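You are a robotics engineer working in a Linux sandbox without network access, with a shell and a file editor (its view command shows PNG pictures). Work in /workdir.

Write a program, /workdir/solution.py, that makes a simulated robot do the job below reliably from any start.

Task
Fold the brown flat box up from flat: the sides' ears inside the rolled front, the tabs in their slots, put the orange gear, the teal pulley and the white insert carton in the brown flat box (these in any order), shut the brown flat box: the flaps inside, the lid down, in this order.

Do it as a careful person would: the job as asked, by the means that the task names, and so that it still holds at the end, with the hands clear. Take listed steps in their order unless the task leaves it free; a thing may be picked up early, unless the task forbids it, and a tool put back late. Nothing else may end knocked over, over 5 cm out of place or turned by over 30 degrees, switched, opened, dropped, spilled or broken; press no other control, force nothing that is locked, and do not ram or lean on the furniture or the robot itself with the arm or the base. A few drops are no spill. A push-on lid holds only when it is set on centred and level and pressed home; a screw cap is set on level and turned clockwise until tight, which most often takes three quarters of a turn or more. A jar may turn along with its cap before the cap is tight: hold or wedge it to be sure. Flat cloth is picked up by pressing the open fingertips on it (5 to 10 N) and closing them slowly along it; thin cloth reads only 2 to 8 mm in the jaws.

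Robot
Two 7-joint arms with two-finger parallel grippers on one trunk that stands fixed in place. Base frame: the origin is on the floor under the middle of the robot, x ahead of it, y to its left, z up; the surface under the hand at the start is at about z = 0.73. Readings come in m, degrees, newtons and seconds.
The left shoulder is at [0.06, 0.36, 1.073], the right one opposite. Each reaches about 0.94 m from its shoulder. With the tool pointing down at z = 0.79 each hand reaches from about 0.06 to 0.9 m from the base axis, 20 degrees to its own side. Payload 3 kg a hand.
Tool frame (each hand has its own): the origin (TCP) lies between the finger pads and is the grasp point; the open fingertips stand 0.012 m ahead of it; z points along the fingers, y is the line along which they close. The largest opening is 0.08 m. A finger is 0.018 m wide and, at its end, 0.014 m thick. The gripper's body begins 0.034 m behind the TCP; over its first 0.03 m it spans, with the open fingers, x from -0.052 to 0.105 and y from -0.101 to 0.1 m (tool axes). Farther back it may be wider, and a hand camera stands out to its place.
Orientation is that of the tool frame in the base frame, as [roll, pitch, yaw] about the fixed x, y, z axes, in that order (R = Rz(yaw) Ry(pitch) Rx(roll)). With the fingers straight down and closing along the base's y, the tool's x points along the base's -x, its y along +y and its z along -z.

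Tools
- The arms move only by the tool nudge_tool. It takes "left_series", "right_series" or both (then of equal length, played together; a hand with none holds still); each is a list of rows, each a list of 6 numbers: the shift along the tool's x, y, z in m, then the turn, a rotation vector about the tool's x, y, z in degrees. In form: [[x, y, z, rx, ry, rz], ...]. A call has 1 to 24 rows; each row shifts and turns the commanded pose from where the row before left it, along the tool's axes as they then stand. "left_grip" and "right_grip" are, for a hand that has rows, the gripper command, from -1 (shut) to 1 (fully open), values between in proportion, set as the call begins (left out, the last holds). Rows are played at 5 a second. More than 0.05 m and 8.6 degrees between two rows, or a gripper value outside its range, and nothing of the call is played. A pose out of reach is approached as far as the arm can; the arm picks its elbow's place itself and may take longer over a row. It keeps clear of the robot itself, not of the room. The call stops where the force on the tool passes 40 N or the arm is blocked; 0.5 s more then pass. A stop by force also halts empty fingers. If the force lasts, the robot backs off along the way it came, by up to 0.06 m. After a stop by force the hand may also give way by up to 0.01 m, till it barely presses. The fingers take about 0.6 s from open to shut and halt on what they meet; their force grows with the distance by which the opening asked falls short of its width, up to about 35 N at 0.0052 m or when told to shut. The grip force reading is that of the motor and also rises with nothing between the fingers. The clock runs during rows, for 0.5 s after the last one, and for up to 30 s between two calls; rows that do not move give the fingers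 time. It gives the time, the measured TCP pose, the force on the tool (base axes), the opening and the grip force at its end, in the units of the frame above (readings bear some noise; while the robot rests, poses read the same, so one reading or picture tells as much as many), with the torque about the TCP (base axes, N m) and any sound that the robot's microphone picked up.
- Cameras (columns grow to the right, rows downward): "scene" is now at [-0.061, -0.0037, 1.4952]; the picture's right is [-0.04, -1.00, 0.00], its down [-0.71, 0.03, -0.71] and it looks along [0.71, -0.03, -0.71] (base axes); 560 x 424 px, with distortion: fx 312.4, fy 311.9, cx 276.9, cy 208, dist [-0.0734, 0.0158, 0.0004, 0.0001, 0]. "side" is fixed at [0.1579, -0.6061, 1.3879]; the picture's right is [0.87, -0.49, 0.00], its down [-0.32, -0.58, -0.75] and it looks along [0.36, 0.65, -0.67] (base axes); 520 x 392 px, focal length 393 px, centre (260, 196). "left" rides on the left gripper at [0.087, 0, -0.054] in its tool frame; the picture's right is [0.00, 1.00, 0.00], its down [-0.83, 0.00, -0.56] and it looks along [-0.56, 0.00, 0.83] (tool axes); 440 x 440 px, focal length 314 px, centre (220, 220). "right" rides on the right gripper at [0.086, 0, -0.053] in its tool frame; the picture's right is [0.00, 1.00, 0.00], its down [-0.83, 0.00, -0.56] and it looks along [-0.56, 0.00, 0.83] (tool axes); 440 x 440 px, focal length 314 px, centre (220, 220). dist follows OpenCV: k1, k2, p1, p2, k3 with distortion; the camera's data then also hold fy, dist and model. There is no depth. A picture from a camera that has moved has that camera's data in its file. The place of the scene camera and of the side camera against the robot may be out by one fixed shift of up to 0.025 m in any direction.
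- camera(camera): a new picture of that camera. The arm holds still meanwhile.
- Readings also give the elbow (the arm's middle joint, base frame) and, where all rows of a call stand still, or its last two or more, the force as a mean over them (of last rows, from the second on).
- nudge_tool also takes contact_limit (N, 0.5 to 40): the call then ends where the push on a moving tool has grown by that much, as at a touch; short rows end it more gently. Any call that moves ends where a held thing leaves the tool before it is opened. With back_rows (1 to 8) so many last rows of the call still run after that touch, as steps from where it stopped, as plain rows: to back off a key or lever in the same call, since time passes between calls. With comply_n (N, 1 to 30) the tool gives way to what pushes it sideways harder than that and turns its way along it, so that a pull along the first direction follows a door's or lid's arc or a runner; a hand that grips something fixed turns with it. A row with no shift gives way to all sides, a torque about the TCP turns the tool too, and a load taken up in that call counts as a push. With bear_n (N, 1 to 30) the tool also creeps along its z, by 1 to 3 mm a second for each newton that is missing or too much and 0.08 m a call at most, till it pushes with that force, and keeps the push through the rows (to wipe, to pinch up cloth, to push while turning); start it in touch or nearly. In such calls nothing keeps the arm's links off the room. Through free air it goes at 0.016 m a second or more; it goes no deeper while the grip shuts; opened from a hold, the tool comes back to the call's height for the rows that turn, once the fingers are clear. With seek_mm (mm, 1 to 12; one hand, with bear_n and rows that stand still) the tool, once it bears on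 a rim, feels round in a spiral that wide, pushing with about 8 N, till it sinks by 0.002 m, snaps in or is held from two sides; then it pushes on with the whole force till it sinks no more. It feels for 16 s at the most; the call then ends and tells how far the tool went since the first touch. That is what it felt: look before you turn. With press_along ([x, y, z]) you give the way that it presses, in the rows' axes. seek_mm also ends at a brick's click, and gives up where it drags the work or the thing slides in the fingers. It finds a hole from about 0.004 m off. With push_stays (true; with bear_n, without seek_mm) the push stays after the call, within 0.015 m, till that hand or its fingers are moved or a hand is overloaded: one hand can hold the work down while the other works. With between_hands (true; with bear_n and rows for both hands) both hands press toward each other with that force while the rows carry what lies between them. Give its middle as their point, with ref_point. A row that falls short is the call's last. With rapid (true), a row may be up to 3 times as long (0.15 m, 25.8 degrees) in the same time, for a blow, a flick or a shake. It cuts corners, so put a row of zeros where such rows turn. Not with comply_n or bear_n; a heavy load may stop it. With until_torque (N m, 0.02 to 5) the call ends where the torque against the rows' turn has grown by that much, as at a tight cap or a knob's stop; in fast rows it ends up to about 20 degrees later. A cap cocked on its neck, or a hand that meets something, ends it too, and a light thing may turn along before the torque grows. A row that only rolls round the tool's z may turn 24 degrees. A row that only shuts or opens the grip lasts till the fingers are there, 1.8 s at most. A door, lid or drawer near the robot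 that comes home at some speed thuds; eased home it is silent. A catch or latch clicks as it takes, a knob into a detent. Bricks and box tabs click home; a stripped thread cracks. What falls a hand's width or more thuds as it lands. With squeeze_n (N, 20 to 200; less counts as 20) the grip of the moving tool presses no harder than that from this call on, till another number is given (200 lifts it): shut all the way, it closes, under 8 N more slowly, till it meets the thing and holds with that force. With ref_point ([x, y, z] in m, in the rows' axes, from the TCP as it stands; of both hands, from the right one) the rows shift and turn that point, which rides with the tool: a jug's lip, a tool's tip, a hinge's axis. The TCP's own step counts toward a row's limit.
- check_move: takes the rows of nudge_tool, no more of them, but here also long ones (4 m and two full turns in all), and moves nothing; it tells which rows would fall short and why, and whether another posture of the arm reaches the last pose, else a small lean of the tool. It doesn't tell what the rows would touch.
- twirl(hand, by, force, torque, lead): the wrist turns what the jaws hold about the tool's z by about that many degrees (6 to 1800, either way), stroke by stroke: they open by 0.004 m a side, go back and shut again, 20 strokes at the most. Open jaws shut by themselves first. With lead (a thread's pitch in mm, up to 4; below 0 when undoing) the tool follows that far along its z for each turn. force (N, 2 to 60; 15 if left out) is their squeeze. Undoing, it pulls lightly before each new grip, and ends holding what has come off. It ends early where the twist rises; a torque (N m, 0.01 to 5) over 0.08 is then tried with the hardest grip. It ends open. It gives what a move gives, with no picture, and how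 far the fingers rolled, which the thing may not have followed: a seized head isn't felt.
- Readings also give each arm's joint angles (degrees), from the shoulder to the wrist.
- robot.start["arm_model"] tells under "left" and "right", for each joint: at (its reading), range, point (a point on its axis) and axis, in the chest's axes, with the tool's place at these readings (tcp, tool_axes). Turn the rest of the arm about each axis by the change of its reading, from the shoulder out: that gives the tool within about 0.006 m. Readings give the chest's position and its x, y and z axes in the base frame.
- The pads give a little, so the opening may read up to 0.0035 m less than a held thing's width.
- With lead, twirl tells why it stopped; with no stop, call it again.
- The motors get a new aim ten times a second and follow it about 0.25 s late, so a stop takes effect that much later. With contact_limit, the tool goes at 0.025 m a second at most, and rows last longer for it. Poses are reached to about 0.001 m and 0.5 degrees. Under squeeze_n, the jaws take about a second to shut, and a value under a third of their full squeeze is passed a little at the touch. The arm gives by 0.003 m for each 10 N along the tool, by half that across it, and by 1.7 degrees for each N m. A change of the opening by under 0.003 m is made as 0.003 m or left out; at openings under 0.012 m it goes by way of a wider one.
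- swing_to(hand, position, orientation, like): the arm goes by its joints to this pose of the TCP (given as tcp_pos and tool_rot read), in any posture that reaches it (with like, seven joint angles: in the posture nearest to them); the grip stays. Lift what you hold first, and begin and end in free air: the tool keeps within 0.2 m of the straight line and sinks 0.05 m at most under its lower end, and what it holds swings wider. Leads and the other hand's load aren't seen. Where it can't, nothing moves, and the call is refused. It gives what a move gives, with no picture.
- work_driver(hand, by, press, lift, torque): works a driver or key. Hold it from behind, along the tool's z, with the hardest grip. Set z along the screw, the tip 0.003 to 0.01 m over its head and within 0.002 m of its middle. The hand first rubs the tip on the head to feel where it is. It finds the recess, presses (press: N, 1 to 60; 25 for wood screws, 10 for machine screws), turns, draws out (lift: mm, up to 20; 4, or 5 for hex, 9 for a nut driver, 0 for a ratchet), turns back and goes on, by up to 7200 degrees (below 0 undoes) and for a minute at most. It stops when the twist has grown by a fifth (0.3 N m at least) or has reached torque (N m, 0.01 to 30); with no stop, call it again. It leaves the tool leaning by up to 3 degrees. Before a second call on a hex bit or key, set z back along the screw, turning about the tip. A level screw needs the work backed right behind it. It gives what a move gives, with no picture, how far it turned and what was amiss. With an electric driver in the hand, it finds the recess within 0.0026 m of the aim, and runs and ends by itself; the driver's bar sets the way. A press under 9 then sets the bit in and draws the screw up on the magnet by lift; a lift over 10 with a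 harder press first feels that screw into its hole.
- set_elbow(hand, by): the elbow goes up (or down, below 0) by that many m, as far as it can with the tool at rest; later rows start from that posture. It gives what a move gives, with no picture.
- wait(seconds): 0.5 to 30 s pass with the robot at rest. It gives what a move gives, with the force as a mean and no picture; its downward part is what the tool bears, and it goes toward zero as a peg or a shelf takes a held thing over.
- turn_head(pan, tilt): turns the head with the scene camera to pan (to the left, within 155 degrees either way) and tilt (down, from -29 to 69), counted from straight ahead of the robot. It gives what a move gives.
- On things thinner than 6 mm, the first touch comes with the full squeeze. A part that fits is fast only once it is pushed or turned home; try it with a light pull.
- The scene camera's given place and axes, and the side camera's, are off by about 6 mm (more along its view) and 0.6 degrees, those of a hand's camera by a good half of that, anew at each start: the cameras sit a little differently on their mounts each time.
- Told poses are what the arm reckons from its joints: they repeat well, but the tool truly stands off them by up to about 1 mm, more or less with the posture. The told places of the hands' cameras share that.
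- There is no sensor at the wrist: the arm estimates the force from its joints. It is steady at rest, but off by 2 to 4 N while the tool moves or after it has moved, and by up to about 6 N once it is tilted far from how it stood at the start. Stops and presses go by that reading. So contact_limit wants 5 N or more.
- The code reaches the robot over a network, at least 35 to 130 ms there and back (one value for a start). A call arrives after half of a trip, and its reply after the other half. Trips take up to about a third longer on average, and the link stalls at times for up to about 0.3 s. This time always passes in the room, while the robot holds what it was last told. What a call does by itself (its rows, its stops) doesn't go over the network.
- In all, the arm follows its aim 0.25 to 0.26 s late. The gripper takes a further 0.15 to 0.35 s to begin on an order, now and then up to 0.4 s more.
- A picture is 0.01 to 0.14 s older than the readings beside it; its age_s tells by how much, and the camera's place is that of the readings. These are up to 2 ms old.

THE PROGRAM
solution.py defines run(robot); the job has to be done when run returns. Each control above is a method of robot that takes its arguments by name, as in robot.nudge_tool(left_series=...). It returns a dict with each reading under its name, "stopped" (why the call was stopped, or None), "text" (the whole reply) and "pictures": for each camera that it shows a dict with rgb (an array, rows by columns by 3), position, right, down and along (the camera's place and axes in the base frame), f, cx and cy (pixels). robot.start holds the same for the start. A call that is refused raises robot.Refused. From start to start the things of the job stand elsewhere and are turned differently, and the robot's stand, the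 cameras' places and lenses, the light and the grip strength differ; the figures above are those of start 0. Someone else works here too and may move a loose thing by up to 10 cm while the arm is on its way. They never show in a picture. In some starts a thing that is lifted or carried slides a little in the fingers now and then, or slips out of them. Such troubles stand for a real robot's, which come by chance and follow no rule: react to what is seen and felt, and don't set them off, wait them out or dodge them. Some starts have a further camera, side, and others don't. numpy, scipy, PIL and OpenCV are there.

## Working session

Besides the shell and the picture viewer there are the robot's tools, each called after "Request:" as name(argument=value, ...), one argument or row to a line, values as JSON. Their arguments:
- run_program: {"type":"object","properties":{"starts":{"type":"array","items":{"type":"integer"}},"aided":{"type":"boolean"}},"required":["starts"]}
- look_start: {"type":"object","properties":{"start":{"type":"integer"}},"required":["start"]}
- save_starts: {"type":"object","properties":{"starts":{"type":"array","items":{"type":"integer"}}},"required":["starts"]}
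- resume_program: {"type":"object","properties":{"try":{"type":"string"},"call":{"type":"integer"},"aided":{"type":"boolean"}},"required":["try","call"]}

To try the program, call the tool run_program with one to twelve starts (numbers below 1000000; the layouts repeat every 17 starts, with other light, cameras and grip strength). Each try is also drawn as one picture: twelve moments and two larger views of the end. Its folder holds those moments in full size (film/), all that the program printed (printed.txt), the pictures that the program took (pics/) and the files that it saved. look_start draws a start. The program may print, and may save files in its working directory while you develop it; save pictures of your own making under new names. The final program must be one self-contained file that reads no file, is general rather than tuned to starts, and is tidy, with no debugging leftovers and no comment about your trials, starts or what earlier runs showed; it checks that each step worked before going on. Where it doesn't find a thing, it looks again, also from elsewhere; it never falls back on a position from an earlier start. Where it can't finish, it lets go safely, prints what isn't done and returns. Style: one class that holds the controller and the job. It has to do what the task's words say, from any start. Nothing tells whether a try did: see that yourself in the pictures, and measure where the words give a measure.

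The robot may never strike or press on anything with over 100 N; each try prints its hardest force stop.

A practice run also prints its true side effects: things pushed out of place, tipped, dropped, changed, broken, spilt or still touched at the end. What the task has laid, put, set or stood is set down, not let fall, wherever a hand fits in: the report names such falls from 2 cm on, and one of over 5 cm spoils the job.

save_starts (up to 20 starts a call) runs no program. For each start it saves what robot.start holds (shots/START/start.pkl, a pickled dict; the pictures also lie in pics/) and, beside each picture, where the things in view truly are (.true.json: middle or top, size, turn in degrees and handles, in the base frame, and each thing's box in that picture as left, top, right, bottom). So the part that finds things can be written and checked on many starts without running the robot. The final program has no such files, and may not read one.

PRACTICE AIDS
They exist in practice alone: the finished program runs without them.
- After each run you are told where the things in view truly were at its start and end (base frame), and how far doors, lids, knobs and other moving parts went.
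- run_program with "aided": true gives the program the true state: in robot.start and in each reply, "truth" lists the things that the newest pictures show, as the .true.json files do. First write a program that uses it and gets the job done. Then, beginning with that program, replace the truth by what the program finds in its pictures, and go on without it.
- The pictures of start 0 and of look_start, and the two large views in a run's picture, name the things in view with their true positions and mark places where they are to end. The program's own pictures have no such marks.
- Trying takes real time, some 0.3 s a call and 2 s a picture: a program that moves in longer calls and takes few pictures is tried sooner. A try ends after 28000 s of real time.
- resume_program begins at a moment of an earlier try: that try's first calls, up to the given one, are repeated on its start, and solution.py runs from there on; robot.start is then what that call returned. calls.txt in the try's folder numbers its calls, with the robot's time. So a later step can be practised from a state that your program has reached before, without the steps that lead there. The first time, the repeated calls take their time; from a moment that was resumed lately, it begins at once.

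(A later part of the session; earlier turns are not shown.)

```bash
cd /workdir && cat src/c_sight.py src/d_things.py src/e_look.py
```

```text
    # ---------------------------------------------------------------- seeing

    def picture(self, camera):
        """A new picture with its camera's data, how card-like each pixel is, and which pixels the robot hides."""
        shot = self.robot.camera(camera=camera)['pictures'][camera]
        return self.prepare(camera, shot)

    def prepare(self, camera, shot):
        view = dict(shot, camera=camera, position=1000 * np.array(shot['position']),
                    axes=Rotation.from_matrix(np.array([shot['right'], shot['down'], shot['along']]).T).as_matrix())
        colour = np.log(cv2.GaussianBlur(np.asarray(shot['rgb'], np.float32), (0, 0), 0.7) + 8)
        clear = view['clear'] = np.ones(colour.shape[:2], np.uint8)
        if camera != 'scene':
            clear[300:] = 0
        blocks = [block for hand in OTHER if hand != camera for block in self.arm_blocks(hand)]
        blocks += [self.table_points((self.edge - 200, self.edge + 8), (y, y + 100)).reshape(-1, 3)
                   for y in range(-900, 500, 100)]
        eye, axes = self.camera_pose(view)
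        for corners in blocks:
            points = np.linspace(corners[:, None], corners, 12).reshape(-1, 3)
            ahead = points[(points - eye) @ axes[:, 2] > 10]
            if len(ahead):
                self.fill(clear, self.project(view, ahead), 0)
        tint = np.dstack([colour[..., 0] - colour[..., 2], colour[..., 0] - colour[..., 1], colour.mean(-1)])
        top = self.project(view, self.table_points(range(400, 951, 6), range(-600, 251, 6)))
        bare = self.sample(tint, top)[self.sample(clear & ~self.render(view), top) > 0]
        if len(bare) > 100:
            self.grey[camera] = np.median(bare[bare[:, 0] < np.percentile(bare[:, 0], 25) + 0.1], 0)
        view['tint'] = tint - self.grey[camera]
        view['light'] = view['tint'][..., 2].copy()
        shadow = np.interp(view['light'], (-2, -1.4, -1, -0.7), (1.04, 0.34, 0.08, 0))     # lit by the card alone
        view['brown'] = view['tint'][..., 0] - shadow.astype(np.float32)
        view['card'] = np.clip((view['brown'] - 0.06) / 0.2, 0, 1)
        view['evidence'] = (2 * view['card'] - 1) * clear
        return view

    def table_points(self, xs, ys, height=0):
        return np.stack(np.meshgrid(xs, ys, self.table + height, indexing='ij'), -1)[:, :, 0]

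    def find_table_edge(self, view):
        """The near edge is where the wooden rim gives way to the grey top."""
        xs = np.arange(280, 600, 2)
        tint = self.sample(view['tint'][..., 0], self.project(view, self.table_points(xs, range(-450, 101, 5))))
        self.edge = xs[3 + np.median(tint[:-6] - tint[6:], 1).argmax()]

    def arm_blocks(self, hand):
        """Corners of convex blocks that cover the fingers, the hand and the forearm."""
        def block(*ranges):
            return np.array(list(itertools.product(*ranges)), float)

        pose, spread = self.measured(hand), self.opening(hand) / 2 + 18
        fingers = np.r_[block((-12, 12), (-spread, spread), (15,)), block((-15, 15), (-spread - 12, spread + 12), (-34,))]
        local = [fingers, block((-34, 34), (-104, 104), (-32, -110)), block((-55, 110), (-35, 35), (-40, -110)),
                 block((-55, 55), (-55, 55), (-100, -270))]
        blocks = [pose[:3] + corners @ tool_axes(pose).T for corners in local]
        ends = np.array([pose[:3] - 207 * tool_axes(pose)[:, 2], 1000 * np.array(self.reply[hand + '_elbow'])])
        return blocks + [(ends[:, None] + block((-60, 60), (-60, 60), (-60, 60))).reshape(-1, 3)]

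    def camera_pose(self, view):
        mount = self.mount[view['camera']]
        return view['position'] + view['axes'] @ mount[:3], view['axes'] @ turn(mount[3:])

    def project(self, view, points):
        position, axes = self.camera_pose(view)
        local = (points - position) @ axes
        depth = np.maximum(local[..., 2], 10)
        x, y = local[..., 0] / depth, local[..., 1] / depth
        if 'dist' in view:
            k1, k2, p1, p2, k3 = view['dist']
            r = np.minimum(x * x + y * y, 2.0)
            gain = 1 + r * (k1 + r * (k2 + r * k3))
            x, y = x * gain + 2 * p1 * x * y + p2 * (r + 2 * x * x), y * gain + 2 * p2 * x * y + p1 * (r + 2 * y * y)
        return np.stack([view['cx'] + view['f'] * x, view['cy'] + view.get('fy', view['f']) * y], -1) - 0.5

    @staticmethod
    def fill(image, pixels, value):
        cv2.fillConvexPoly(image, cv2.convexHull(np.round(8 * pixels).astype(np.int32)), value, shift=3)

    @staticmethod
    def sample(image, pixels):
        pixels = pixels.astype(np.float32)
        return cv2.remap(image, pixels[..., 0], pixels[..., 1], cv2.INTER_LINEAR)

    def shapes(self):
        """The box as it is believed to stand: (panel, corners, is card) for each panel and each disc facing up."""
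        frames = {None: (turn([0, 0, self.box[2]]), np.r_[self.box[:2], self.table])}
        ring = 12.05 * np.c_[cos(np.arange(0, 360, 22.5)), sin(np.arange(0, 360, 22.5))]
        shapes = []
        for name, (parent, crease, out, outline, disc) in PANELS.items():
            axes, origin = frames[parent]
            pivot = np.r_[crease, CARD / 2]
            folded = axes @ turn([out[1] * self.angle[name], -out[0] * self.angle[name], 0])
            origin = origin + axes @ pivot - folded @ pivot
            frames[name] = folded, origin
            face = origin + np.asarray(outline) @ folded[:, :2].T
            shapes.append((name, np.concatenate([face, face + CARD * folded[:, 2]]), True))
            if disc:
                shapes.append((name, origin + (disc + ring) @ folded[:, :2].T + CARD * folded[:, 2], False))
        return shapes

    def render(self, view):
        """Mask of the pixels where card is expected."""
        mask = np.zeros_like(view['clear'])
        eye = self.camera_pose(view)[0]
        shapes = self.shapes()
        level = {name: corners[:, 2].mean() for name, corners, card in shapes if card}
        for name, corners, card in sorted(shapes, key=lambda shape: level[shape[0]]):
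            normal = np.cross(corners[4] - corners[0], corners[7] - corners[4])
            if card or (normal[2] > 0.7 * np.linalg.norm(normal) and normal @ (eye - corners[0]) > 0):
                self.fill(mask, self.project(view, corners), int(card))
        return mask

    def agreement(self, view):
        mask = self.render(view)
        return cv2.mean(view['evidence'], mask)[0] * cv2.countNonZero(mask)

    def best_box(self, view, candidates):
        def merit(box):
            self.box = box
            return self.agreement(view)

        self.box = max((np.array(box, float) for box in candidates), key=merit)

    def climb(self, view, size):
        """Shift and turn the model in ever smaller steps while it covers the card better."""
        steps = np.r_[np.zeros((1, 3)), np.diag([1, 1, 0.3]), -np.diag([1, 1, 0.3]), [[0, 1, 0.3], [0, -1, -0.3]],
                      [[1, 0, 0.3], [-1, 0, -0.3], [1, 0, -0.3], [-1, 0, 0.3]]]
        while size > 1.5:
            before = self.box
            self.best_box(view, before + size * steps)
            if np.array_equal(before, self.box):
                size /= 2

    def best_angles(self, view, panels):
        """Try all angles of the given panels, favouring those near the expected ones."""
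        def merit(angles):
            self.angle.update(zip(panels, map(float, angles)))
            return self.agreement(view) - 0.5 * np.abs(angles - expected).sum()

        expected = np.array([self.angle[panel] for panel in panels])
        merit(max(itertools.product(range(0, 125, 4), repeat=len(panels)), key=merit))
        self.loose.update(panels)

    def find_edges(self, view, span):
        """Match points on the model's outline with the nearest card edge in the picture.

        Gives for each point its two corners, its place between them, the outward normal, the pixel of the
        edge, and whether an edge was found.
        """
        shapes = self.shapes()
        corners = np.concatenate([shape[1] for shape in shapes])
        pixels = self.project(view, corners)
        marks, first = [], 0
        for _, shape, card in shapes:
            hull = first + cv2.convexHull(pixels[first:first + len(shape)].astype(np.float32), None, not card, False)
            for a, b in zip(hull.ravel(), np.roll(hull.ravel(), -1)):
                count = min(int(np.linalg.norm(pixels[b] - pixels[a]) / 7 + 0.65), 80)
                marks += [(a, b, (k + 0.5) / count, card) for k in range(count)]
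            first += len(shape)
        a, b, share, outline = (np.array(column) for column in zip(*marks))
        point = self.project(view, corners[a] + share[:, None] * (corners[b] - corners[a]))
        normal = (pixels[b] - pixels[a]) @ [[0, -1], [1, 0]]
        normal /= np.linalg.norm(normal, axis=1, keepdims=True)

        def across(image, offsets):
            return self.sample(image, point[:, None] + normal[:, None] * np.array(offsets)[:, None])

        visible = ((across(self.render(view), (-2.5, 0, 2.0, 3.5))[:, [0, 2, 3]] == (1, 0, 0)).all(1)
                   & across(view['clear'], (-5, 5)).all(1))
        offsets = np.arange(-span - 2, span + 2.1, 0.5)
        dark = 2 * across(view['light'], offsets)
        coarse = np.where(outline[:, None], across(view['card'], offsets), dark)
        fine = np.where(outline[:, None], across(view['brown'], offsets), np.exp(dark / 2))
        drop = np.minimum(coarse[:, :-8] - coarse[:, 8:], 1.2)
        best = (drop - 0.3 * np.abs(offsets[4:-4]) / span).argmax(1)
        slope = np.take_along_axis(np.maximum(-np.diff(fine), 0), best[:, None] + np.arange(8), 1) ** 2 + 1e-9
        shift = offsets[best] + slope @ np.arange(0.25, 4, 0.5) / slope.sum(1)
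        found = drop[np.arange(len(best)), best] > 0.4
        return [column[visible] for column in (a, b, share, normal, point + shift[:, None] * normal, found)]

    def fit(self, views, cameras=()):
        """Refine the box's place, its folded angles and the mounts of the named cameras.

        Gives for each view the share of the expected outline that was seen where the model has it.
        """
        loose = sorted(self.loose)
        start = np.concatenate([self.box, [self.angle[name] for name in loose]] + [np.zeros(6) for _ in cameras])
        spread = np.concatenate([[10, 10, 4], np.full(len(loose), 2.0)]
                                + [np.repeat([15, 0.6] if camera == 'scene' else [4, 0.4], 3) for camera in cameras])

        def errors(values, matches):
            self.box = values[:3].copy()
            self.angle.update(zip(loose, values[3:]))
            self.mount.update(zip(cameras, values[3 + len(loose):].reshape(-1, 6).copy()))
            corners = np.concatenate([shape[1] for shape in self.shapes()])
            return [np.where(found, ((self.project(view, corners[a] + share[:, None] * (corners[b] - corners[a]))
                                      - edge) * normal).sum(1), 9)
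                    for view, (a, b, share, normal, edge, found) in zip(views, matches)]

        values = np.concatenate([start[:3 + len(loose)]] + [self.mount[camera] for camera in cameras])
        for span in (12, 8, 4, 3) if cameras else (7, 3):
            matches = [self.find_edges(view, span) for view in views]
            values = least_squares(lambda x: np.concatenate(errors(x, matches) + [(x - start) / spread]), values,
                                   x_scale=spread, loss='cauchy', f_scale=span / 4, max_nfev=12, ftol=1e-4).x
            misses = errors(values, matches)
        return [(np.abs(miss) < 1.6).sum() / max(len(miss), 40) for miss in misses]

    def search(self, view):
        """Find the box anywhere in front of the robot."""
        self.best_box(view, itertools.product(range(450, 801, 50), range(-350, 151, 50), range(-60, 61, 20)))
        self.climb(view, 32)
        return self.fit([view])[0]

    def spot(self, view, name, middle=(650, -130), span=(290, 540), labelled=True):
        """Best match for one of the three things in a picture: its x, y, yaw and how well it stands out."""
        red_blue, red_green = view['tint'][..., 0], view['tint'][..., 1]
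        green_blue = red_blue - red_green
        blue = np.clip(np.minimum(0.5 * red_green - green_blue - 0.03, -red_green), 0, 0.15)
        if name == GEAR:
            feature = np.clip(np.minimum(red_green - 0.25 * green_blue - 0.1, 3 * green_blue), 0, 0.4)
        elif name == PULLEY:
            feature = np.clip(-red_green - np.abs(green_blue) - 0.03, 0, 0.7)
        else:
            feature = 0.5 * view['light'] - np.clip(np.abs(red_blue) - 0.05, 0, 0.25) + 5 * blue
        yaw, turns = 0.0, range(0, 180, 12)
        for grid in (3.0, 1.0):
            xs, ys = (np.arange(c - s, c + s, grid) for c, s in zip(middle, span))
            pixels = self.project(view, self.table_points(xs, ys, {GEAR: 11, PULLEY: 15, CARTON: 20}[name]))
            seen = self.sample(view['clear'], pixels).astype(np.float32)
            maps = [self.sample(image, pixels) * seen for image in (feature, blue)]
            across = np.moveaxis(np.mgrid[-39:39.1:grid, -39:39.1:grid], 0, -1)
            best = (-1.0,)
            for yaw in turns if name == CARTON else (0,):
                outside = ((np.abs(across @ flat_turn(yaw)) - (25, 18)).max(-1) if name == CARTON
                           else np.linalg.norm(across, axis=-1) - RADIUS[name])
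                inner = np.clip(0.5 - outside / grid, 0, 1)
                ring = np.clip(0.5 - (outside - 7) / grid, 0, 1) - inner
                share, total, rim_share, rim_total = (
                    cv2.filter2D(image, -1, kernel / kernel.sum(), borderType=cv2.BORDER_CONSTANT)
                    for kernel in (inner, ring) for image in (seen, maps[0]))
                contrast = total / (share + 1e-6) - rim_total / (rim_share + 1e-6)
                if name == CARTON and labelled:
                    contrast = np.minimum(contrast, 14 * cv2.filter2D(maps[1], -1, inner / inner.sum()) + 0.2 * contrast)
                contrast[(share < 0.9) | (rim_share < 0.6)] = -1
                i, j = np.unravel_index(contrast.argmax(), contrast.shape)
                best = max(best, (float(contrast[i, j]), xs[i], ys[j], yaw))
            middle, span, turns = best[1:3], (50, 50), best[3] + np.arange(-10, 11, 2)
        return np.array(best[1:]), best[0]

    def peer(self, hand, point, yaw, height, slant=24):
        """Take a picture with a hand camera that sees a point of the table so far off the vertical."""
        ahead = np.array([cos(yaw), sin(yaw)])
        place = point + ahead * (87 - (height + 66) * sin(slant) / cos(slant))
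        pose = self.tool_pose(np.r_[place, self.table + height], yaw)
        inward = np.r_[np.array([60, 360 * SIGN[hand]]) - place, 0, 0, 0, 0]
        while self.slack(hand, pose) < 20:
            pose += 0.01 * inward
        self.reach(hand, pose)
        return self.picture(hand)

    def peer_at_box(self, hand, u, v, yaw, height):
        return self.peer(hand, self.box[:2] + flat_turn(self.box[2]) @ (u, v), yaw + self.box[2], height)

    def look(self, hand, u, v, yaw, height=160, unsure=()):
        """Renew the box's place from a hand camera, and seek the angles of the panels just worked on."""
        view = self.peer_at_box(hand, u, v, yaw, height)
        before, angles, fits = self.box, self.angle, []
        for sizes in ((0,), (8, 4)):
            self.box, self.angle = before, dict(angles)
            for size in sizes:
                self.best_angles(view, unsure)
                self.climb(view, size)
            fits.append((self.fit([view])[0], self.box, self.angle))
            if fits[-1][0] > 0.8:
                break
        seen, self.box, self.angle = max(fits, key=lambda fit: fit[0])
        if seen < 0.55 or self.held and np.linalg.norm((self.box - before) * (1, 1, 2)) > 20:
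            self.box, self.angle = before, angles
            raise RuntimeError('the box is not seen where it should be')

    def find_box(self):
        """Find the box with the head camera, both hands out of the way."""
        for hand in OTHER:
            self.park(hand)
        if not self.edge:
            self.find_table_edge(self.picture('scene'))
        for _ in range(2):
            view = self.picture('scene')
            if self.search(view) > 0.45:
                return view
            self.call('turn_head', pan=-10, tilt=50)
        raise RuntimeError('the box is not found')

    def feel_table(self):
        """Touch the base to learn the height of the table."""
        self.reach(RIGHT, self.on_box(0, 0, 25, 90), gap=0)
        if self.move(RIGHT, self.on_box(0, 0, -20, 90), step=2, contact_limit=6):
            raise RuntimeError('the table is not felt')
        self.table += self.tip(RIGHT)[2] - CARD
        self.rise(RIGHT)

    def calibrate(self):
        """Learn how the cameras sit on their mounts from several views of the flat blank."""
        views = [self.find_box()]
        for hand, places in ((RIGHT, ((60, -70, 150), (-110, 10, 260), (-270, 100, 120))),
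                             (LEFT, ((-60, 70, 150), (0, -10, 260), (140, -100, 120)))):
            if hand == RIGHT:
                self.feel_table()
            for v, yaw, height in places:
                views.append(self.peer_at_box(hand, 0, v, yaw - self.box[2], height))
                self.climb(views[-1], 16)
            if hand == RIGHT:
                self.park(hand)
        self.fit(views[1:], (LEFT, RIGHT))
        hands = self.box
        self.search(views[0])
        self.mount['scene'][:3] += views[0]['axes'].T @ np.r_[hands[:2] - self.box[:2], 0]
        self.box = hands
        seen = self.fit(views, (LEFT, RIGHT, 'scene'))
        self.find_table_edge(views[0])
        self.sure_table = self.box[1] + np.array([-300, 190]) * cos(self.box[2])
        return min(seen[1:]) > 0.7

    def find_things(self, names):
        """Look for the named things from above: first where they should be, then all over the table."""
        missing = set(names)
        places = [(LEFT, 640, self.sure_table[1] + 40), (LEFT, 740, 150), (LEFT, 540, 230), (LEFT, 540, -30),
                  (RIGHT, 780, -150), (RIGHT, 560, -250), (RIGHT, 700, -480)]
        for hand, x, y in places:
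            if not missing:
                break
            if self.measured(OTHER[hand])[1] * SIGN[hand] > -390:
                self.park(OTHER[hand])
            view = self.peer(hand, np.array([x, y]), 0, 330, 28)
            for name in sorted(missing):
                place, contrast = self.spot(view, name)
                if contrast > 0.115:
                    self.things[name] = place
                    self.sure_table[1] = max(self.sure_table[1], place[1] + 20)
                    missing.remove(name)
        return not missing
```

```bash
cd /workdir && cat src/f_fold.py src/g_pack.py
```

```text
    # --------------------------------------------------------------- folding

    @staticmethod
    def crease(panel, along):
        """A point on a panel's crease, the way out from it, and the panel's width."""
        _, point, out, outline, _ = PANELS[panel]
        out = np.array(out, float)
        return point + along * np.abs(out[::-1]), out, ((np.array(outline) - point) @ out).max()

    def pad_grip(self, hand, out, gap):
        """Yaw, lean and offset that bring the pad of the outer finger to a free edge, clear of the other arm."""
        away = np.array([0, SIGN[hand] * abs(out[0])])
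        return -90 * away[1], 225 / (gap + FINGER) * out + 22 * away, gap / 2 * out + FLANK * away

    def lift(self, hand, crease, out, width, gap=80, tops=(32, 60)):
        """Prise up the free edge of a flat panel with the pad of the outer finger while the other hand holds."""
        yaw, lean, offset = self.pad_grip(hand, out, gap)

        def pad(distance, z):
            return self.on_box(*(crease + out * distance), z, yaw, lean, offset)

        self.reach(hand, pad(width + 6, 9), gap)
        self.move(hand, pad(width + 6, -2), step=4)
        floor = self.tip(hand, offset)[2]
        if floor < -1.2:
            floor = 0.7
            self.move(hand, pad(width + 6, floor))
        radius = width - 5.5
        for top in tops:
            self.move(hand, pad(width - 2.5, floor), step=3)
            crease = crease + out * ((self.tip(hand, offset)[:2] - crease) @ out - width)
            if top == tops[0]:
                self.press(OTHER[hand], -7 * out)
            self.move(hand, pad(radius, floor), step=1)
            self.move(hand, *[pad(radius * cos(a), floor + radius * sin(a)) for a in np.linspace(0, top, 25)[1:]])
            self.move(hand, pad(width + 9, radius * sin(top)), step=10, free=True)
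            if top != tops[-1]:
                self.move(hand, pad(width + 9, floor + 3), step=10, free=True)

    @staticmethod
    def push_point(width, angle, lowest):
        """Distance from the crease and height of a fingertip that holds a panel at this angle from outside."""
        if angle <= 90:
            return width * cos(angle) + 1.5 * sin(angle) - 1, max(width * sin(angle) - 1.5 * cos(angle) - 8.5, lowest)
        return (width - 10) * cos(angle) + 1.5 * sin(angle) - 1, 1.5 + (width - 10) * sin(angle) - 1.5 * cos(angle)

    def fold(self, hand, panel, along, top, linger=8):
        """Push a raised side or wing over beyond upright and keep it there until the crease has set."""
        crease, out, width = self.crease(panel, along)

        def pad(distance, z):
            return self.on_box(*(crease + out * distance), z, *self.pad_grip(hand, out, 80))

        def push(a):
            return pad(*self.push_point(width, a, 4))

        if np.linalg.norm(self.aim[hand] - pad(width + 9, 4)) > 45:
            self.reach(hand, pad(width + 9, 4), 80)
        self.move(hand, pad(width + 9, 4), *[push(a) for a in np.linspace(15, top, int(top / 9))])
        self.call('wait', seconds=linger)
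        self.move(hand, *[push(a) for a in np.linspace(top - 5, top / 2 - 10, 9)], free=True)
        self.angle[panel] = 0.625 * top - 8
        self.loose.add(panel)

    def raise_panel(self, hand, panel, along, view, least=18, **options):
        """Raise a panel a little unless it is seen raised already.  True if it stays up."""
        self.look(hand, 0, view, -90 * SIGN[hand], unsure=[panel] * (panel in self.loose))
        if self.angle[panel] < least:
            self.lift(hand, *self.crease(panel, along), **options)
            self.angle[panel] = 28
            self.look(hand, 0, view, -90 * SIGN[hand], unsure=[panel])
        return self.angle[panel] >= least

    def lift_side(self, side, hand=RIGHT, shift=0):
        if self.angle[side + ' side'] >= 18:
            return True
        self.hold(OTHER[hand], shift, -22 * SIGN[hand], 30)
        return self.raise_panel(hand, side + ' side', 40 * SIGN[hand], 100 * SIGN[hand])

    def fold_side(self, side):
        panel = side + ' side'
        if not self.lift_side(side):
            return False
        self.hold_front()
        self.fold(RIGHT, panel, 12, 145)
        self.look(RIGHT, 0, -20, 90, unsure=[panel])
        return self.angle[panel] > 72

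    def hold_front(self):
        if self.held != (LEFT, 0, 172):
            self.reach(RIGHT, self.on_box(0, -150, 80, 90))
            self.hold(LEFT, 0, 172, 15)
            self.look(RIGHT, 0, -20, 90)

    def hold_lid(self):
        if self.held != (RIGHT, 0, -185):
            self.hold(RIGHT, 0, -185, 15)
            self.look(LEFT, 0, 60, -90)

    def fold_ear(self, side, end):
        """Take an ear between the fingers and swing it round its upright crease."""
        s, t = (1 if side == 'far' else -1), (1 if end == 'front' else -1)
        hand = LEFT if end == 'front' else RIGHT
        if end == 'front':
            self.hold_lid()
        else:
            self.hold_front()

        def grip(a):
            return self.on_box(s * (87.5 - 40 * sin(a)), t * (83.2 + 40 * cos(a)), 30, s * t * (a - 90))

        self.reach(hand, self.on_box(s * 95, t * 123, 30, -s * t * 90), 50)
        self.move(hand, grip(0))
        self.jaws(hand, 0, squeeze_n=20)
        gripped = 1 < self.opening(hand) < 6
        if gripped:
            self.move(hand, *[grip(a) for a in np.linspace(0, 148, 20)[1:]])
            self.call('wait', seconds=7)
            self.move(hand, *[grip(a) for a in np.linspace(148, 86, 9)[1:]])
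            self.angle[f'{side} {end} ear'] = 86
        self.jaws(hand, 24)
        self.rise(hand)
        return gripped

    def lift_front(self):
        """Prise up the free edge of the front, then swing the whole front up by it.  True if it stays well up."""
        def pad(a, out=0):
            return self.on_box(0, HALF + 100 * cos(a) + out, 2 + 80 * sin(a), 0, (0, 4 + a / 7), (0, 25))

        def edge_height():
            return 54.4 * sin(self.angle['front']) + 52.5 * sin(self.angle['front'] + self.angle['inner wall'])

        chain = ('front', 'inner wall')
        if self.angle['front'] >= 20:
            return True
        self.reach(LEFT, self.on_box(0, 150, 160, -20))
        self.hold(RIGHT, 0, -92, 0, across=False)
        self.look(LEFT, 0, 130, -20, unsure=[panel for panel in chain if panel in self.loose])
        if edge_height() < 10:
            self.lift(LEFT, np.array([0, 141]), np.array([0, 1]), 52.5)
            self.angle['inner wall'] = 22
            self.look(LEFT, 0, 130, -20, unsure=['inner wall'])
        if edge_height() < 10:
            return False
        first = np.interp(edge_height(), (20, 75), (0, 43))
        self.reach(LEFT, pad(first, 16), 50, 110)
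        self.move(LEFT, *[pad(a) for a in np.linspace(first, 88, 24)])
        self.call('wait', seconds=6)
        self.move(LEFT, pad(88, 50), self.raised(pad(88, 100), 105), step=10, free=True)
        self.angle.update({'front': 30, 'inner wall': 36})
        self.look(LEFT, 0, 130, -20, unsure=chain)
        return self.angle['front'] >= 20

    def roll_front(self):
        """Roll the front over the ears with the back of one finger, then pinch it until the tabs click."""
        def pad(v, z, gap, lean=0):
            return self.on_box(0, v, z, 0, (0, lean), (0, -gap / 2))

        if not self.lift_front():
            return False
        self.hold_lid()
        self.reach(LEFT, pad(210, 30, 0, 10), 0, 120)
        self.move(LEFT, pad(192, 36, 0, 10), pad(174, 54, 0, 10), pad(139, 72, 0, 10), pad(127, 72, 0, 15), step=6)
        self.angle.update(dict.fromkeys(('front', 'rim', 'inner wall'), 50))
        self.jaws(LEFT, 52)
        self.move(LEFT, *[pad(v, z, 52, 15) for v, z in ((70, 74), (55, 70), (42, 63))], step=4)
        self.move(LEFT, *[pad(v, z, 52, 15) for v, z in ((47, 63), (50, 63), (50, 57), (50.5, 51), (53, 40))], step=2)
        for a, lean in ((35, 12), (50, 8), (62, 4)):
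            v, z = 80.1 - 33 * cos(a) - 1.5 * sin(a), 54 - 33 * sin(a) + 1.5 * cos(a)
            self.insist(LEFT, pad(v, z, 91 - v, lean), gap=91 - v, step=3)
        if not self.seat_tabs():
            return False
        self.stage = 'lid'
        self.loose.clear()
        self.angle.update({'front': 90, 'rim': 84, 'inner wall': 96, 'near side': 90, 'far side': 90,
                           'near front ear': 90, 'far front ear': 90})
        self.look(LEFT, 0, 40, -90, 200)
        return True

    def seat_tabs(self):
        """Draw the inner wall upright with one finger and bear on the rim with the palm until both tabs click."""
        def go(v, z, **options):
            self.insist(LEFT, self.on_box(0, v, z, 0), step=2, **options)

        self.clicks, wall = 0, 83
        go(wall, 20, gap=20)
        for pull in (11, 10, 12, 9, 13):
            go(wall, 14, gap=14)
            self.jaws(LEFT, 0)
            wall = self.tip(LEFT)[1]
            go(wall, 15, gap=22)
            go(wall + pull, 15)
            go(wall + pull, 5)
            go(wall + pull, -2)
            if self.clicks < 2:
                go(wall + pull - 2, -2)
                go(wall + pull + 1, -2)
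            if self.clicks >= 2:
                break
        go(wall + 4, 15)
        self.jaws(LEFT, 30 if self.clicks >= 2 else 80)
        return self.clicks >= 2

    # -------------------------------------------------------- moving the box

    def room(self, boxes, strips):
        """Distance from the strips to the nearest thing on the table, for many places of the box."""
        room = np.full(boxes.shape[:-1], 999.0)
        for name, place in self.things.items():
            x, y, c, s = place[0] - boxes[..., 0], place[1] - boxes[..., 1], cos(boxes[..., 2]), sin(boxes[..., 2])
            u, v = np.abs(c * x + s * y), c * y - s * x
            for half, low, high in strips:
                apart = np.hypot(np.maximum(u - half, 0), np.maximum(np.maximum(low - v, v - high), 0))
                room = np.minimum(room, apart - RADIUS[name])
        return room

    def drag_path(self, targets, count):
        """Places on the way to each target: the box draws away first and turns later."""
        share = np.linspace(0, 1, count + 1)[1:, None, None]
        return self.box + (targets - self.box) * share ** np.array([1, 0.7, 1.5])

    def best_place(self):
        """Where the box should lie for the present stage, or None if it may stay."""
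        needs = STAGES[self.stage]
        boxes = np.array([self.box] + list(itertools.product(range(500, 721, 5), range(-300, 41, 5), (-4, 0, 4, 8))))

        def point(u, v):
            return boxes[:, :2] + np.einsum('ijn,j->ni', flat_turn(boxes[:, 2]), (u, v))

        def lack(have, want):
            return np.maximum(want - have, 0)

        cost = 0.01 * np.linalg.norm(boxes - self.box, axis=1) + 0.2 * np.abs(boxes[:, 2]) + lack(8, abs(boxes[:, 2]))
        cost[0] -= 4
        for hand, u, v, lean in needs['reach']:
            poses = np.c_[point(u, v + TIP * sin(lean)), np.tile([self.table + 20, 0], (len(boxes), 1)),
                          point(0, lean) - point(0, 0)]
            slack = self.slack(hand, poses)
            cost += 0.1 * lack(slack, 35) + 0.3 * lack(slack, 25) + 2 * lack(slack, 12)
        room = self.room(boxes, needs['covers'] + needs['uses'])
        cost += 0.15 * lack(room, 35) + lack(room, 12)
        cost[1:] += lack(self.room(self.drag_path(boxes[1:], 6), needs['covers']).min(0), 10)
        for v in (HALF, -215):
            inside = point(-HALF, v)[:, 0] - self.edge
            cost += 0.03 * lack(inside, 80) + lack(inside, 20)
        cost += lack(point(0, -215)[:, 1], self.sure_table[0]) + lack(self.sure_table[1], point(0, 100)[:, 1])
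        return boxes[cost.argmin()] if cost.argmin() else None

    def place_box(self):
        """Drag the box by its near wall to where both arms can work on it.  True if it lies there."""
        target = self.best_place()
        if target is None:
            return True
        hand = LEFT if self.stage == 'tray' and self.box[2] < 5 else RIGHT

        def grip(box, z=0):
            z += 20 if self.stage == 'tray' else 28
            return self.on_box(-HALF, 32 * SIGN[hand], z, -90 * SIGN[hand], (0, 15 * SIGN[hand]), box=box)

        if self.angle['near side'] < 70:
            if not self.lift_side('near', hand, 22):
                return False
            self.fold(hand, 'near side', 40 * SIGN[hand], 90, linger=0.5)
            self.move(hand, grip(self.box))
        else:
            self.park(OTHER[hand])
            self.look(hand, 0, 0, -90 * SIGN[hand])
            self.reach(hand, grip(self.box), 30)
        self.jaws(hand, 0)
        if not 1 < self.opening(hand) < 6:
            raise RuntimeError('the near wall is not between the fingers')
        self.park(OTHER[hand])
        self.move(hand, *[grip(box, 1) for box in self.drag_path(target[None], 20)[:, 0]], grip(target), step=12)
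        self.box = target
        self.jaws(hand, 80 if self.angle['near side'] < 70 else 30)
        self.look(hand, 0, 0, -90 * SIGN[hand], 220, unsure=['near side'] if self.stage == 'tray' else [])
        self.park(hand)
        return np.linalg.norm((self.box - target) * (1, 1, 3)) < 20


    # --------------------------------------------------------------- packing

    def in_box(self, points):
        """How far points of the table lie inside the walls of the tray."""
        return 80 - np.abs((points[..., :2] - self.box[:2]) @ flat_turn(self.box[2])).max(-1)

    def free_around(self, points, name):
        """Distance from points of the table to the walls and to the things other than the named one."""
        places = {other: self.box[:2] + flat_turn(self.box[2]) @ place for other, place in self.packed.items()}
        distances = [np.linalg.norm(points - place[:2], axis=-1) - RADIUS[other]
                     for other, place in {**self.things, **places}.items() if other != name]
        return np.min(distances + [np.abs(self.in_box(points) + 5) - 5], 0)

    def hand_for(self, point):
        pose = self.tool_pose(np.r_[point, self.table], 0)
        hand = LEFT if self.slack(LEFT, pose) > min(self.slack(RIGHT, pose), 15) else RIGHT
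        self.park(OTHER[hand])
        return hand

    def locate(self, name):
        """See a thing from close above, searching the table for it if it is not where it was."""
        for _ in range(3):
            point = self.things[name][:2]
            hand = self.hand_for(point)
            view = self.peer(hand, point, 0, 130, 13)
            place, contrast = self.spot(view, name, point, (130, 130))
            if contrast > 0.115:
                self.things[name] = place
                if np.linalg.norm(place[:2] - point) < 20:
                    return True
            elif not self.find_things([name]):
                break
        return False

    def best_grasp(self, hand, name, point, grasps):
        """Of the grasps (yaw, width), the one that leaves the fingers the most room, with its least lean."""
        def merit(grasp):
            yaw, width, lean = grasp
            across = np.outer((-1, 1), flat_turn(yaw)[:, 1])
            fingers = self.free_around(point + across * (width / 2 + 13), name).min()
            palm = self.in_box(point + 90 * across).max() > -30 > self.in_box(point)
            slack = self.slack(hand, self.grasp_pose(point, 8, yaw, lean))
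            return (min(fingers, 20) + 3 * min(slack, 12) - 6 * palm - 0.5 * lean - 0.1 * width
                    - 0.02 * abs(yaw + 30 * SIGN[hand]))

        return max(((yaw, width, lean) for yaw, width in grasps if -135 < yaw * SIGN[hand] < 60
                    for lean in (0, 15, 28)), key=merit)

    def grasp_pose(self, point, z, yaw, lean):
        """Pose with the middle of the pads over a point; a lean towards the robot gains reach."""
        return np.r_[point, self.table + z + TIP * cos(lean) + FLANK * sin(lean), yaw, flat_turn(yaw) @ (-lean, 0)]

    def set_down_place(self, hand, name, in_box):
        """A free place in the box, or else one on the table from where the thing can be taken upright."""
        if in_box:
            wanted = self.box[:2] + flat_turn(self.box[2]) @ BERTH[name]
        else:
            wanted = self.things[name][:2]
        points = wanted + np.mgrid[-200:201:5, -200:201:5].reshape(2, -1).T
        free = self.free_around(points, name) - RADIUS[name]
        if in_box:
            lack = np.maximum(8 - free, 0) + np.maximum(RADIUS[name] + 18 - self.in_box(points), 0)
        else:
            poses = np.c_[points, np.tile([self.table + 20, 0, 0, 0], (len(points), 1))]
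            lack = np.maximum([30 - free, 45 - self.slack(hand, poses), self.in_box(points),
                               points[:, 1] + 20 - self.sure_table[1]], 0).sum(0)
        return points[(np.linalg.norm(points - wanted, axis=1) + 10 * lack).argmin()]

    def take(self, hand, name):
        """Grip a thing where it was last seen.  Gives the yaw and lean of the hand, or None if the grip is amiss."""
        point, turned = self.things[name][:2], self.things[name][2]
        if name == CARTON:
            grasps = [(turned + 90 * k, 50 if k % 2 else 36) for k in range(-4, 3)]
        else:
            grasps = [(yaw, 2 * RADIUS[name]) for yaw in range(-180, 180, 10)]
        yaw, width, lean = self.best_grasp(hand, name, point, grasps)
        self.reach(hand, self.grasp_pose(point, 34, yaw, lean), width + 18)
        if self.move(hand, self.grasp_pose(point, 7 + CARD * (self.in_box(point) > 0), yaw, lean), step=5, contact_limit=9):
            self.jaws(hand, 0, squeeze_n=20 if name == CARTON else 200)
            if abs(self.opening(hand) + 1 - width) < 4:
                return yaw, lean
            self.jaws(hand, width + 18)
        return None

    def carry(self, name):
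        """Set a thing down in the box (True), or nearer to the robot if it needs a leaning hand."""
        hand = self.hand_for(self.things[name][:2])
        grasp = self.take(hand, name)
        if grasp is None:
            return False
        (yaw, lean), width = grasp, self.opening(hand)
        target = self.set_down_place(hand, name, not lean)
        if not lean:
            yaw = self.best_grasp(hand, name, target, [(self.box[2] + 90 * k, width) for k in (-1, 0, 1)])[0]
        try:
            self.move(hand, self.raised(self.aim[hand], 72), step=20)
            self.move(hand, self.grasp_pose(target, 72, yaw, lean), step=25)
            self.move(hand, self.grasp_pose(target, 24, yaw, lean), step=15)
            self.move(hand, self.grasp_pose(target, 7 + CARD * (not lean), yaw, lean), step=3, contact_limit=7)
        except RuntimeError as stop:
            if 'left the tool' not in str(stop):
                raise
            self.things[name][:2] = self.aim[hand][:2]
            return False
        self.things[name] = np.r_[target, 0]
        self.jaws(hand, width + 12)
        return not lean

    def pack(self, name):
        """True once the thing has been set down in the box and is seen there, clear of where the flaps go."""
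        set_down = False
        for _ in range(7):
            if not self.locate(name):
                return False
            if set_down and self.in_box(self.things[name]) > min(RADIUS[name], 25) + 8:
                self.packed[name] = (self.things.pop(name)[:2] - self.box[:2]) @ flat_turn(self.box[2])
                return True
            set_down = self.carry(name)
        return False
```

```bash
cd /workdir && cat dev/dbg.py dev/build.py dev/see.py dev/ov.sh; ls runs | tail -30
```

```text
# ---- debug wrapper (not part of the final program)
import pickle, traceback
np.set_printoptions(precision=1, suppress=True, linewidth=250)
LOG = open('log.txt', 'w', buffering=1)
JOINTS = open('joints.txt', 'w', buffering=1)
def log(*a): print(*a, file=LOG)
print_ = print
NAMES = {'back wall':'back','lid':'lid','right back ear':'near back ear','left back ear':'far back ear','right front ear':'near front ear','left front ear':'far front ear','right side':'near side','left side':'far side',
         'right lid wing':'near wing','left lid wing':'far wing','lid flap':'flap','front wall':'front','wall top':'rim','inner wall':'inner wall'}
def short(n): return ''.join(w[0] for w in n.split()) if ' ' in n else n[:2].upper()
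class Dbg(BoxPacker):
    def __init__(s, robot):
        s.n = RESUME[1] if RESUME else 0; s.T = {}; s.peak = 0
        super().__init__(robot)
    def call(s, control, **kw):
        s.n += 1; super().call(control, **kw)
        print(s.n, s.k, [s.reply['left_joint angles'], s.reply['right_joint angles']], file=JOINTS)
        if s.reply.get('heard'): log('   heard', s.n, s.reply['heard'])
        if s.reply['stopped'] and 'as was asked' not in s.reply['stopped']: log('   STOP', s.n, s.reply['stopped'][:110], s.tip(LEFT), s.force(LEFT), s.tip(RIGHT), s.force(RIGHT))
        if s.k in WATCH and control in ('nudge_tool', 'wait') and any(s.aim[h][2] < 860 and (not s.held or s.held[0] != h) for h in OTHER): s.trace()
        for k in s.reply:
            if 'out of reach' in k: log('   SHORT', s.n, k[:5], s.reply[k])
    def picture(s, camera):
        s.n += 1; out = s.robot.camera(camera=camera)
        s.T = {t['name'].replace('brown flat box ', ''): t for t in out.get('truth', [])}
        pickle.dump((s.state(), s.reply_small()), open('see_%03d_%s.pkl' % (s.n, camera), 'wb'))
        return s.prepare(camera, out['pictures'][camera])
    def reply_small(s): return {k: v for k, v in s.reply.items() if k not in ('pictures', 'truth', 'text', 'arm_model')}
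    def state(s): return {k: v for k, v in s.__dict__.items() if k not in ('robot', 'reply', 'T')}
    def truth(s, all=False):
        t = s.T.get('brown flat box'); out = ''
        if t: out = 'err %s ' % (s.box - [t['centre'][0] * 1000, t['centre'][1] * 1000, t['yaw'] % 360 - 180])
        A = {NAMES[n]: t['now'] for n, t in s.T.items() if n in NAMES}
        return out + ' '.join('%s %.0f/%.0f' % (short(n), s.angle[n], a) for n, a in A.items() if abs(a - s.angle[n]) > (0.9 if all else 3.5) or n in s.new)
    new = (); k = 0; qs = []
    def spot(s, view, name, *a, **k):
        p, c = super().spot(view, name, *a, **k); t = s.T.get(name)
        if c > 0.08 or t: log('   spot', s.n, name[:4], p, '%.2f' % c, t and p[:2] - 1000 * np.array(t['centre'][:2]), t and (t['yaw'], t['tilt'], t['foot_top_z'][0]))
        return p, c
    def best_grasp(s, *a):
        g = super().best_grasp(*a); log('   grasp', s.n, a[0], a[2], np.array(g)); return g
    def fit(s, views, cameras=()):
        q = super().fit(views, cameras); s.q = q; s.qs += [round(q[0], 2)]; return q
    def look(s, hand, *a, **k):
        s.new = k.get('unsure', ()); s.qs = []
        try: super().look(hand, *a, **k)
        finally: log('   look', s.n, hand[0], *s.qs, s.box, s.truth())
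    def st(s, *t):
        s.picture('scene'); s.new = (); log('   st', s.n, *t, s.tip(LEFT), s.force(LEFT), s.tip(RIGHT), s.force(RIGHT), s.truth())
    last = {}
    def trace(s):
        s.n += 1; T = {t['name'].replace('brown flat box ', ''): t for t in s.robot.camera(camera='scene').get('truth', [])}
        A = {NAMES[n]: t['now'] for n, t in T.items() if n in NAMES}; t = T.get('brown flat box')
        ch = ' '.join('%s=%.0f' % (short(n), a) for n, a in A.items() if abs(a - s.last.get(n, 0)) > 1.5)
        s.last = {**s.last, **{n: a for n, a in A.items() if abs(a - s.last.get(n, 0)) > 1.5}}
        b = t and '%s t%s' % (np.round(np.r_[flat_turn(s.box[2]).T @ (1000 * np.array(t['centre'][:2]) - s.box[:2]), t['yaw'] % 360 - 180 - s.box[2]]).astype(int), t['tilt'])
        H = [h for h in OTHER if s.aim[h][2] < 950 and (not s.held or s.held[0] != h)]
        log('    .', s.n - 1, *['%s %s %s g%.1f/%.0f' % (h[0], s.tip(h).round().astype(int), s.force(h).round().astype(int), s.opening(h), s.reply[h + '_grip_force']) for h in H if s.tip(h)[2] < 115 and (abs(s.tip(h)[1]) < 150 or s.k != 12)], b, ch, *(['H', s.force(s.held[0]).round().astype(int), s.tip(s.held[0])] if s.held else []))
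    def play(s, paths, **o):
        n = len(next(iter(paths.values())))
        if not SPLIT or s.k not in WATCH or n < 20: return super().play(paths, **o)
        return all(super(Dbg, s).play({h: p[i:i + SPLIT] for h, p in paths.items()}, **o) for i in range(0, n, SPLIT))
    def swing(s, hand, pose, like):
        t, f = s.reply['time'], s.force(OTHER[hand]); ok = super().swing(hand, pose, like); s.swings = getattr(s, 'swings', 0) + 1
        if VERBOSE or not ok or np.abs(s.reply[hand + '_joint angles'] - np.array(like)).max() > 12: log('   swing', s.n, hand[0], ok, np.array(like), s.reply[hand + '_joint angles'], '%.1fs' % (s.reply['time'] - t), s.measured(hand) - pose, f, s.force(OTHER[hand]))
        return ok
    def best_place(s):
        t = super().best_place(); log('   plan', s.box, '->', t, 'edge', s.edge); return t
    def calibrate(s):
        ok = super().calibrate(); log('   cal', np.array(s.q) * 100, 'table %.1f' % s.table, s.truth()); return ok
    def press(s, hand, *a, **k):
        super().press(hand, *a, **k)
        if VERBOSE: log('   press', s.n, s.tip(hand), s.force(hand) - s.rest_force)
    def work(s):
        skip = 0
        if RESUME:
            aim = s.aim; s.__dict__.update(pickle.loads(bytes.fromhex(RESUME[2]))); skip = RESUME[0]; s.arm_model = s.arm_model or ARM; s.grey = {k: np.r_[g, 4.6][:3].astype(np.float32) for k, g in s.grey.items()}
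        for k, (goal, step) in enumerate(s.steps()):
            if k < skip: continue
            if k >= STOP: break
            s.k = k
            pickle.dump(s.state(), open('state_%02d.pkl' % k, 'wb'))
            log(k, goal, 'call', s.n, 't %.0f' % s.reply['time'])
            def wrapped():
                try: ok = step()
                except RuntimeError as e: log('   TROUBLE', s.n, str(e)[:80]); raise
                if not ok: log('   FAILED', s.n)
                return ok
            if ONCE:
                try: ok = wrapped()
                except RuntimeError: ok = False
            else: ok = s.attempt(wrapped)
            if not ok: log('GIVE UP'); break
        if k == 23 and ok:
            s.picture('scene'); log('   shut', s.T['lid']['now'] if 'lid' in s.T else None); s.call('wait', seconds=20)
        s.picture('scene'); s.new = PANELS; log('END', s.n, 't %.0f' % s.reply['time'], s.truth())
def run(robot):
    try: Dbg(robot).work()
    except Exception: log(traceback.format_exc()[-900:])
import sys,glob,pickle
# build.py [final] [stop=N] [resume=RUN:STEP] [v] [extra=file]
A=dict(a.split('=') if '=' in a else (a,1) for a in sys.argv[1:])
s=''.join(open(f).read() for f in sorted(glob.glob('/workdir/src/*.py')))
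if 'final' not in A:
    R=None
    if 'resume' in A:
        r,k=A['resume'].split(':'); d=glob.glob(f'/workdir/runs/{r}*')[0]; raw=open(f'{d}/state_{int(k):02d}.pkl','rb').read(); n=pickle.loads(raw)['n']
        R=(int(k),n,raw.hex()); print('resume',d.split('/')[-1],'call',n)
    s+=f"\nARM={pickle.load(open('/workdir/shots/0/start.pkl','rb'))['arm_model']!r}\nRESUME={R!r}\nSPLIT={A.get('split',0)}\nSTOP={A.get('stop',99)}\nONCE={'once' in A}\nVERBOSE={'v' in A}\nWATCH=[{A.get('watch','')}]\n"+open('/workdir/dev/dbg.py').read()
    if 'extra' in A: s+=open(A['extra']).read()
open('/workdir/solution.py','w').write(s); compile(s,'s','exec')
exec(open('/workdir/dev/off.py').read())
import os,re
def load(run,n):
    d=glob.glob(f'/workdir/runs/{run}*')[0]; f=glob.glob(f'{d}/see_{n:03d}_*.pkl')[0]; cam=f[:-4].split('_')[-1]
    state,reply,*shot=pickle.load(open(f,'rb'))
    b=BoxPacker.__new__(BoxPacker); b.__dict__.update(state); b.reply=reply
    return b,cam,d,shot
def pic(d,name):
    j=json.load(open(f'{d}/pics/{name}.json')); j['rgb']=cv2.imread(f'{d}/pics/{name}.png')[...,::-1]; return j
def views(run):
    d=glob.glob(f'/workdir/runs/{run}*')[0]
    S=sorted(glob.glob(d+'/see_*.pkl')); P=sorted(f[:-4] for f in os.listdir(d+'/pics') if f.endswith('.png') and not f.startswith('000'))
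    out={}
    for cam in ('left','right'):
        s=[f for f in S if cam in f]; p=[f for f in P if cam in f]
        for a,b in zip(s[::-1],p[::-1]): out[int(a.split('see_')[1][:3])]=b
    return dict(sorted(out.items()))
def get(run,n):
    b,cam,d,_=load(run,n); sh=pic(d,views(run)[n]); return b,b.prepare(cam,sh),sh
def draw(b,v):
    im=v['rgb'].copy(); m=b.render(v); im[cv2.morphologyEx(m,cv2.MORPH_GRADIENT,np.ones((2,2)))>0]=(0,255,0); return im
#!/bin/bash
for d in /workdir/runs/$1*; do echo "== ${d##*/}"; grep -E "STOP|TROUBLE|FAILED|GIVE|END|SHORT|heard|shut |swing|Error|look.* 0\.[0-7][0-9]* \[" $d/log.txt | grep -v "left the tool" | cut -c1-${2:-200}; done
050_start3
051_start3
052_start3
053_start3
054_start3
055_start3
056_start3
057_start3
058_start3
059_start3
060_start0
060_start10
060_start12
060_start14
060_start15
060_start8
061_start0
062_start0
063_start0
064_start0
065_start0
065_start1
065_start10
065_start2
065_start4
065_start8
066_start2
067_start2
068_start2
069_start2
```

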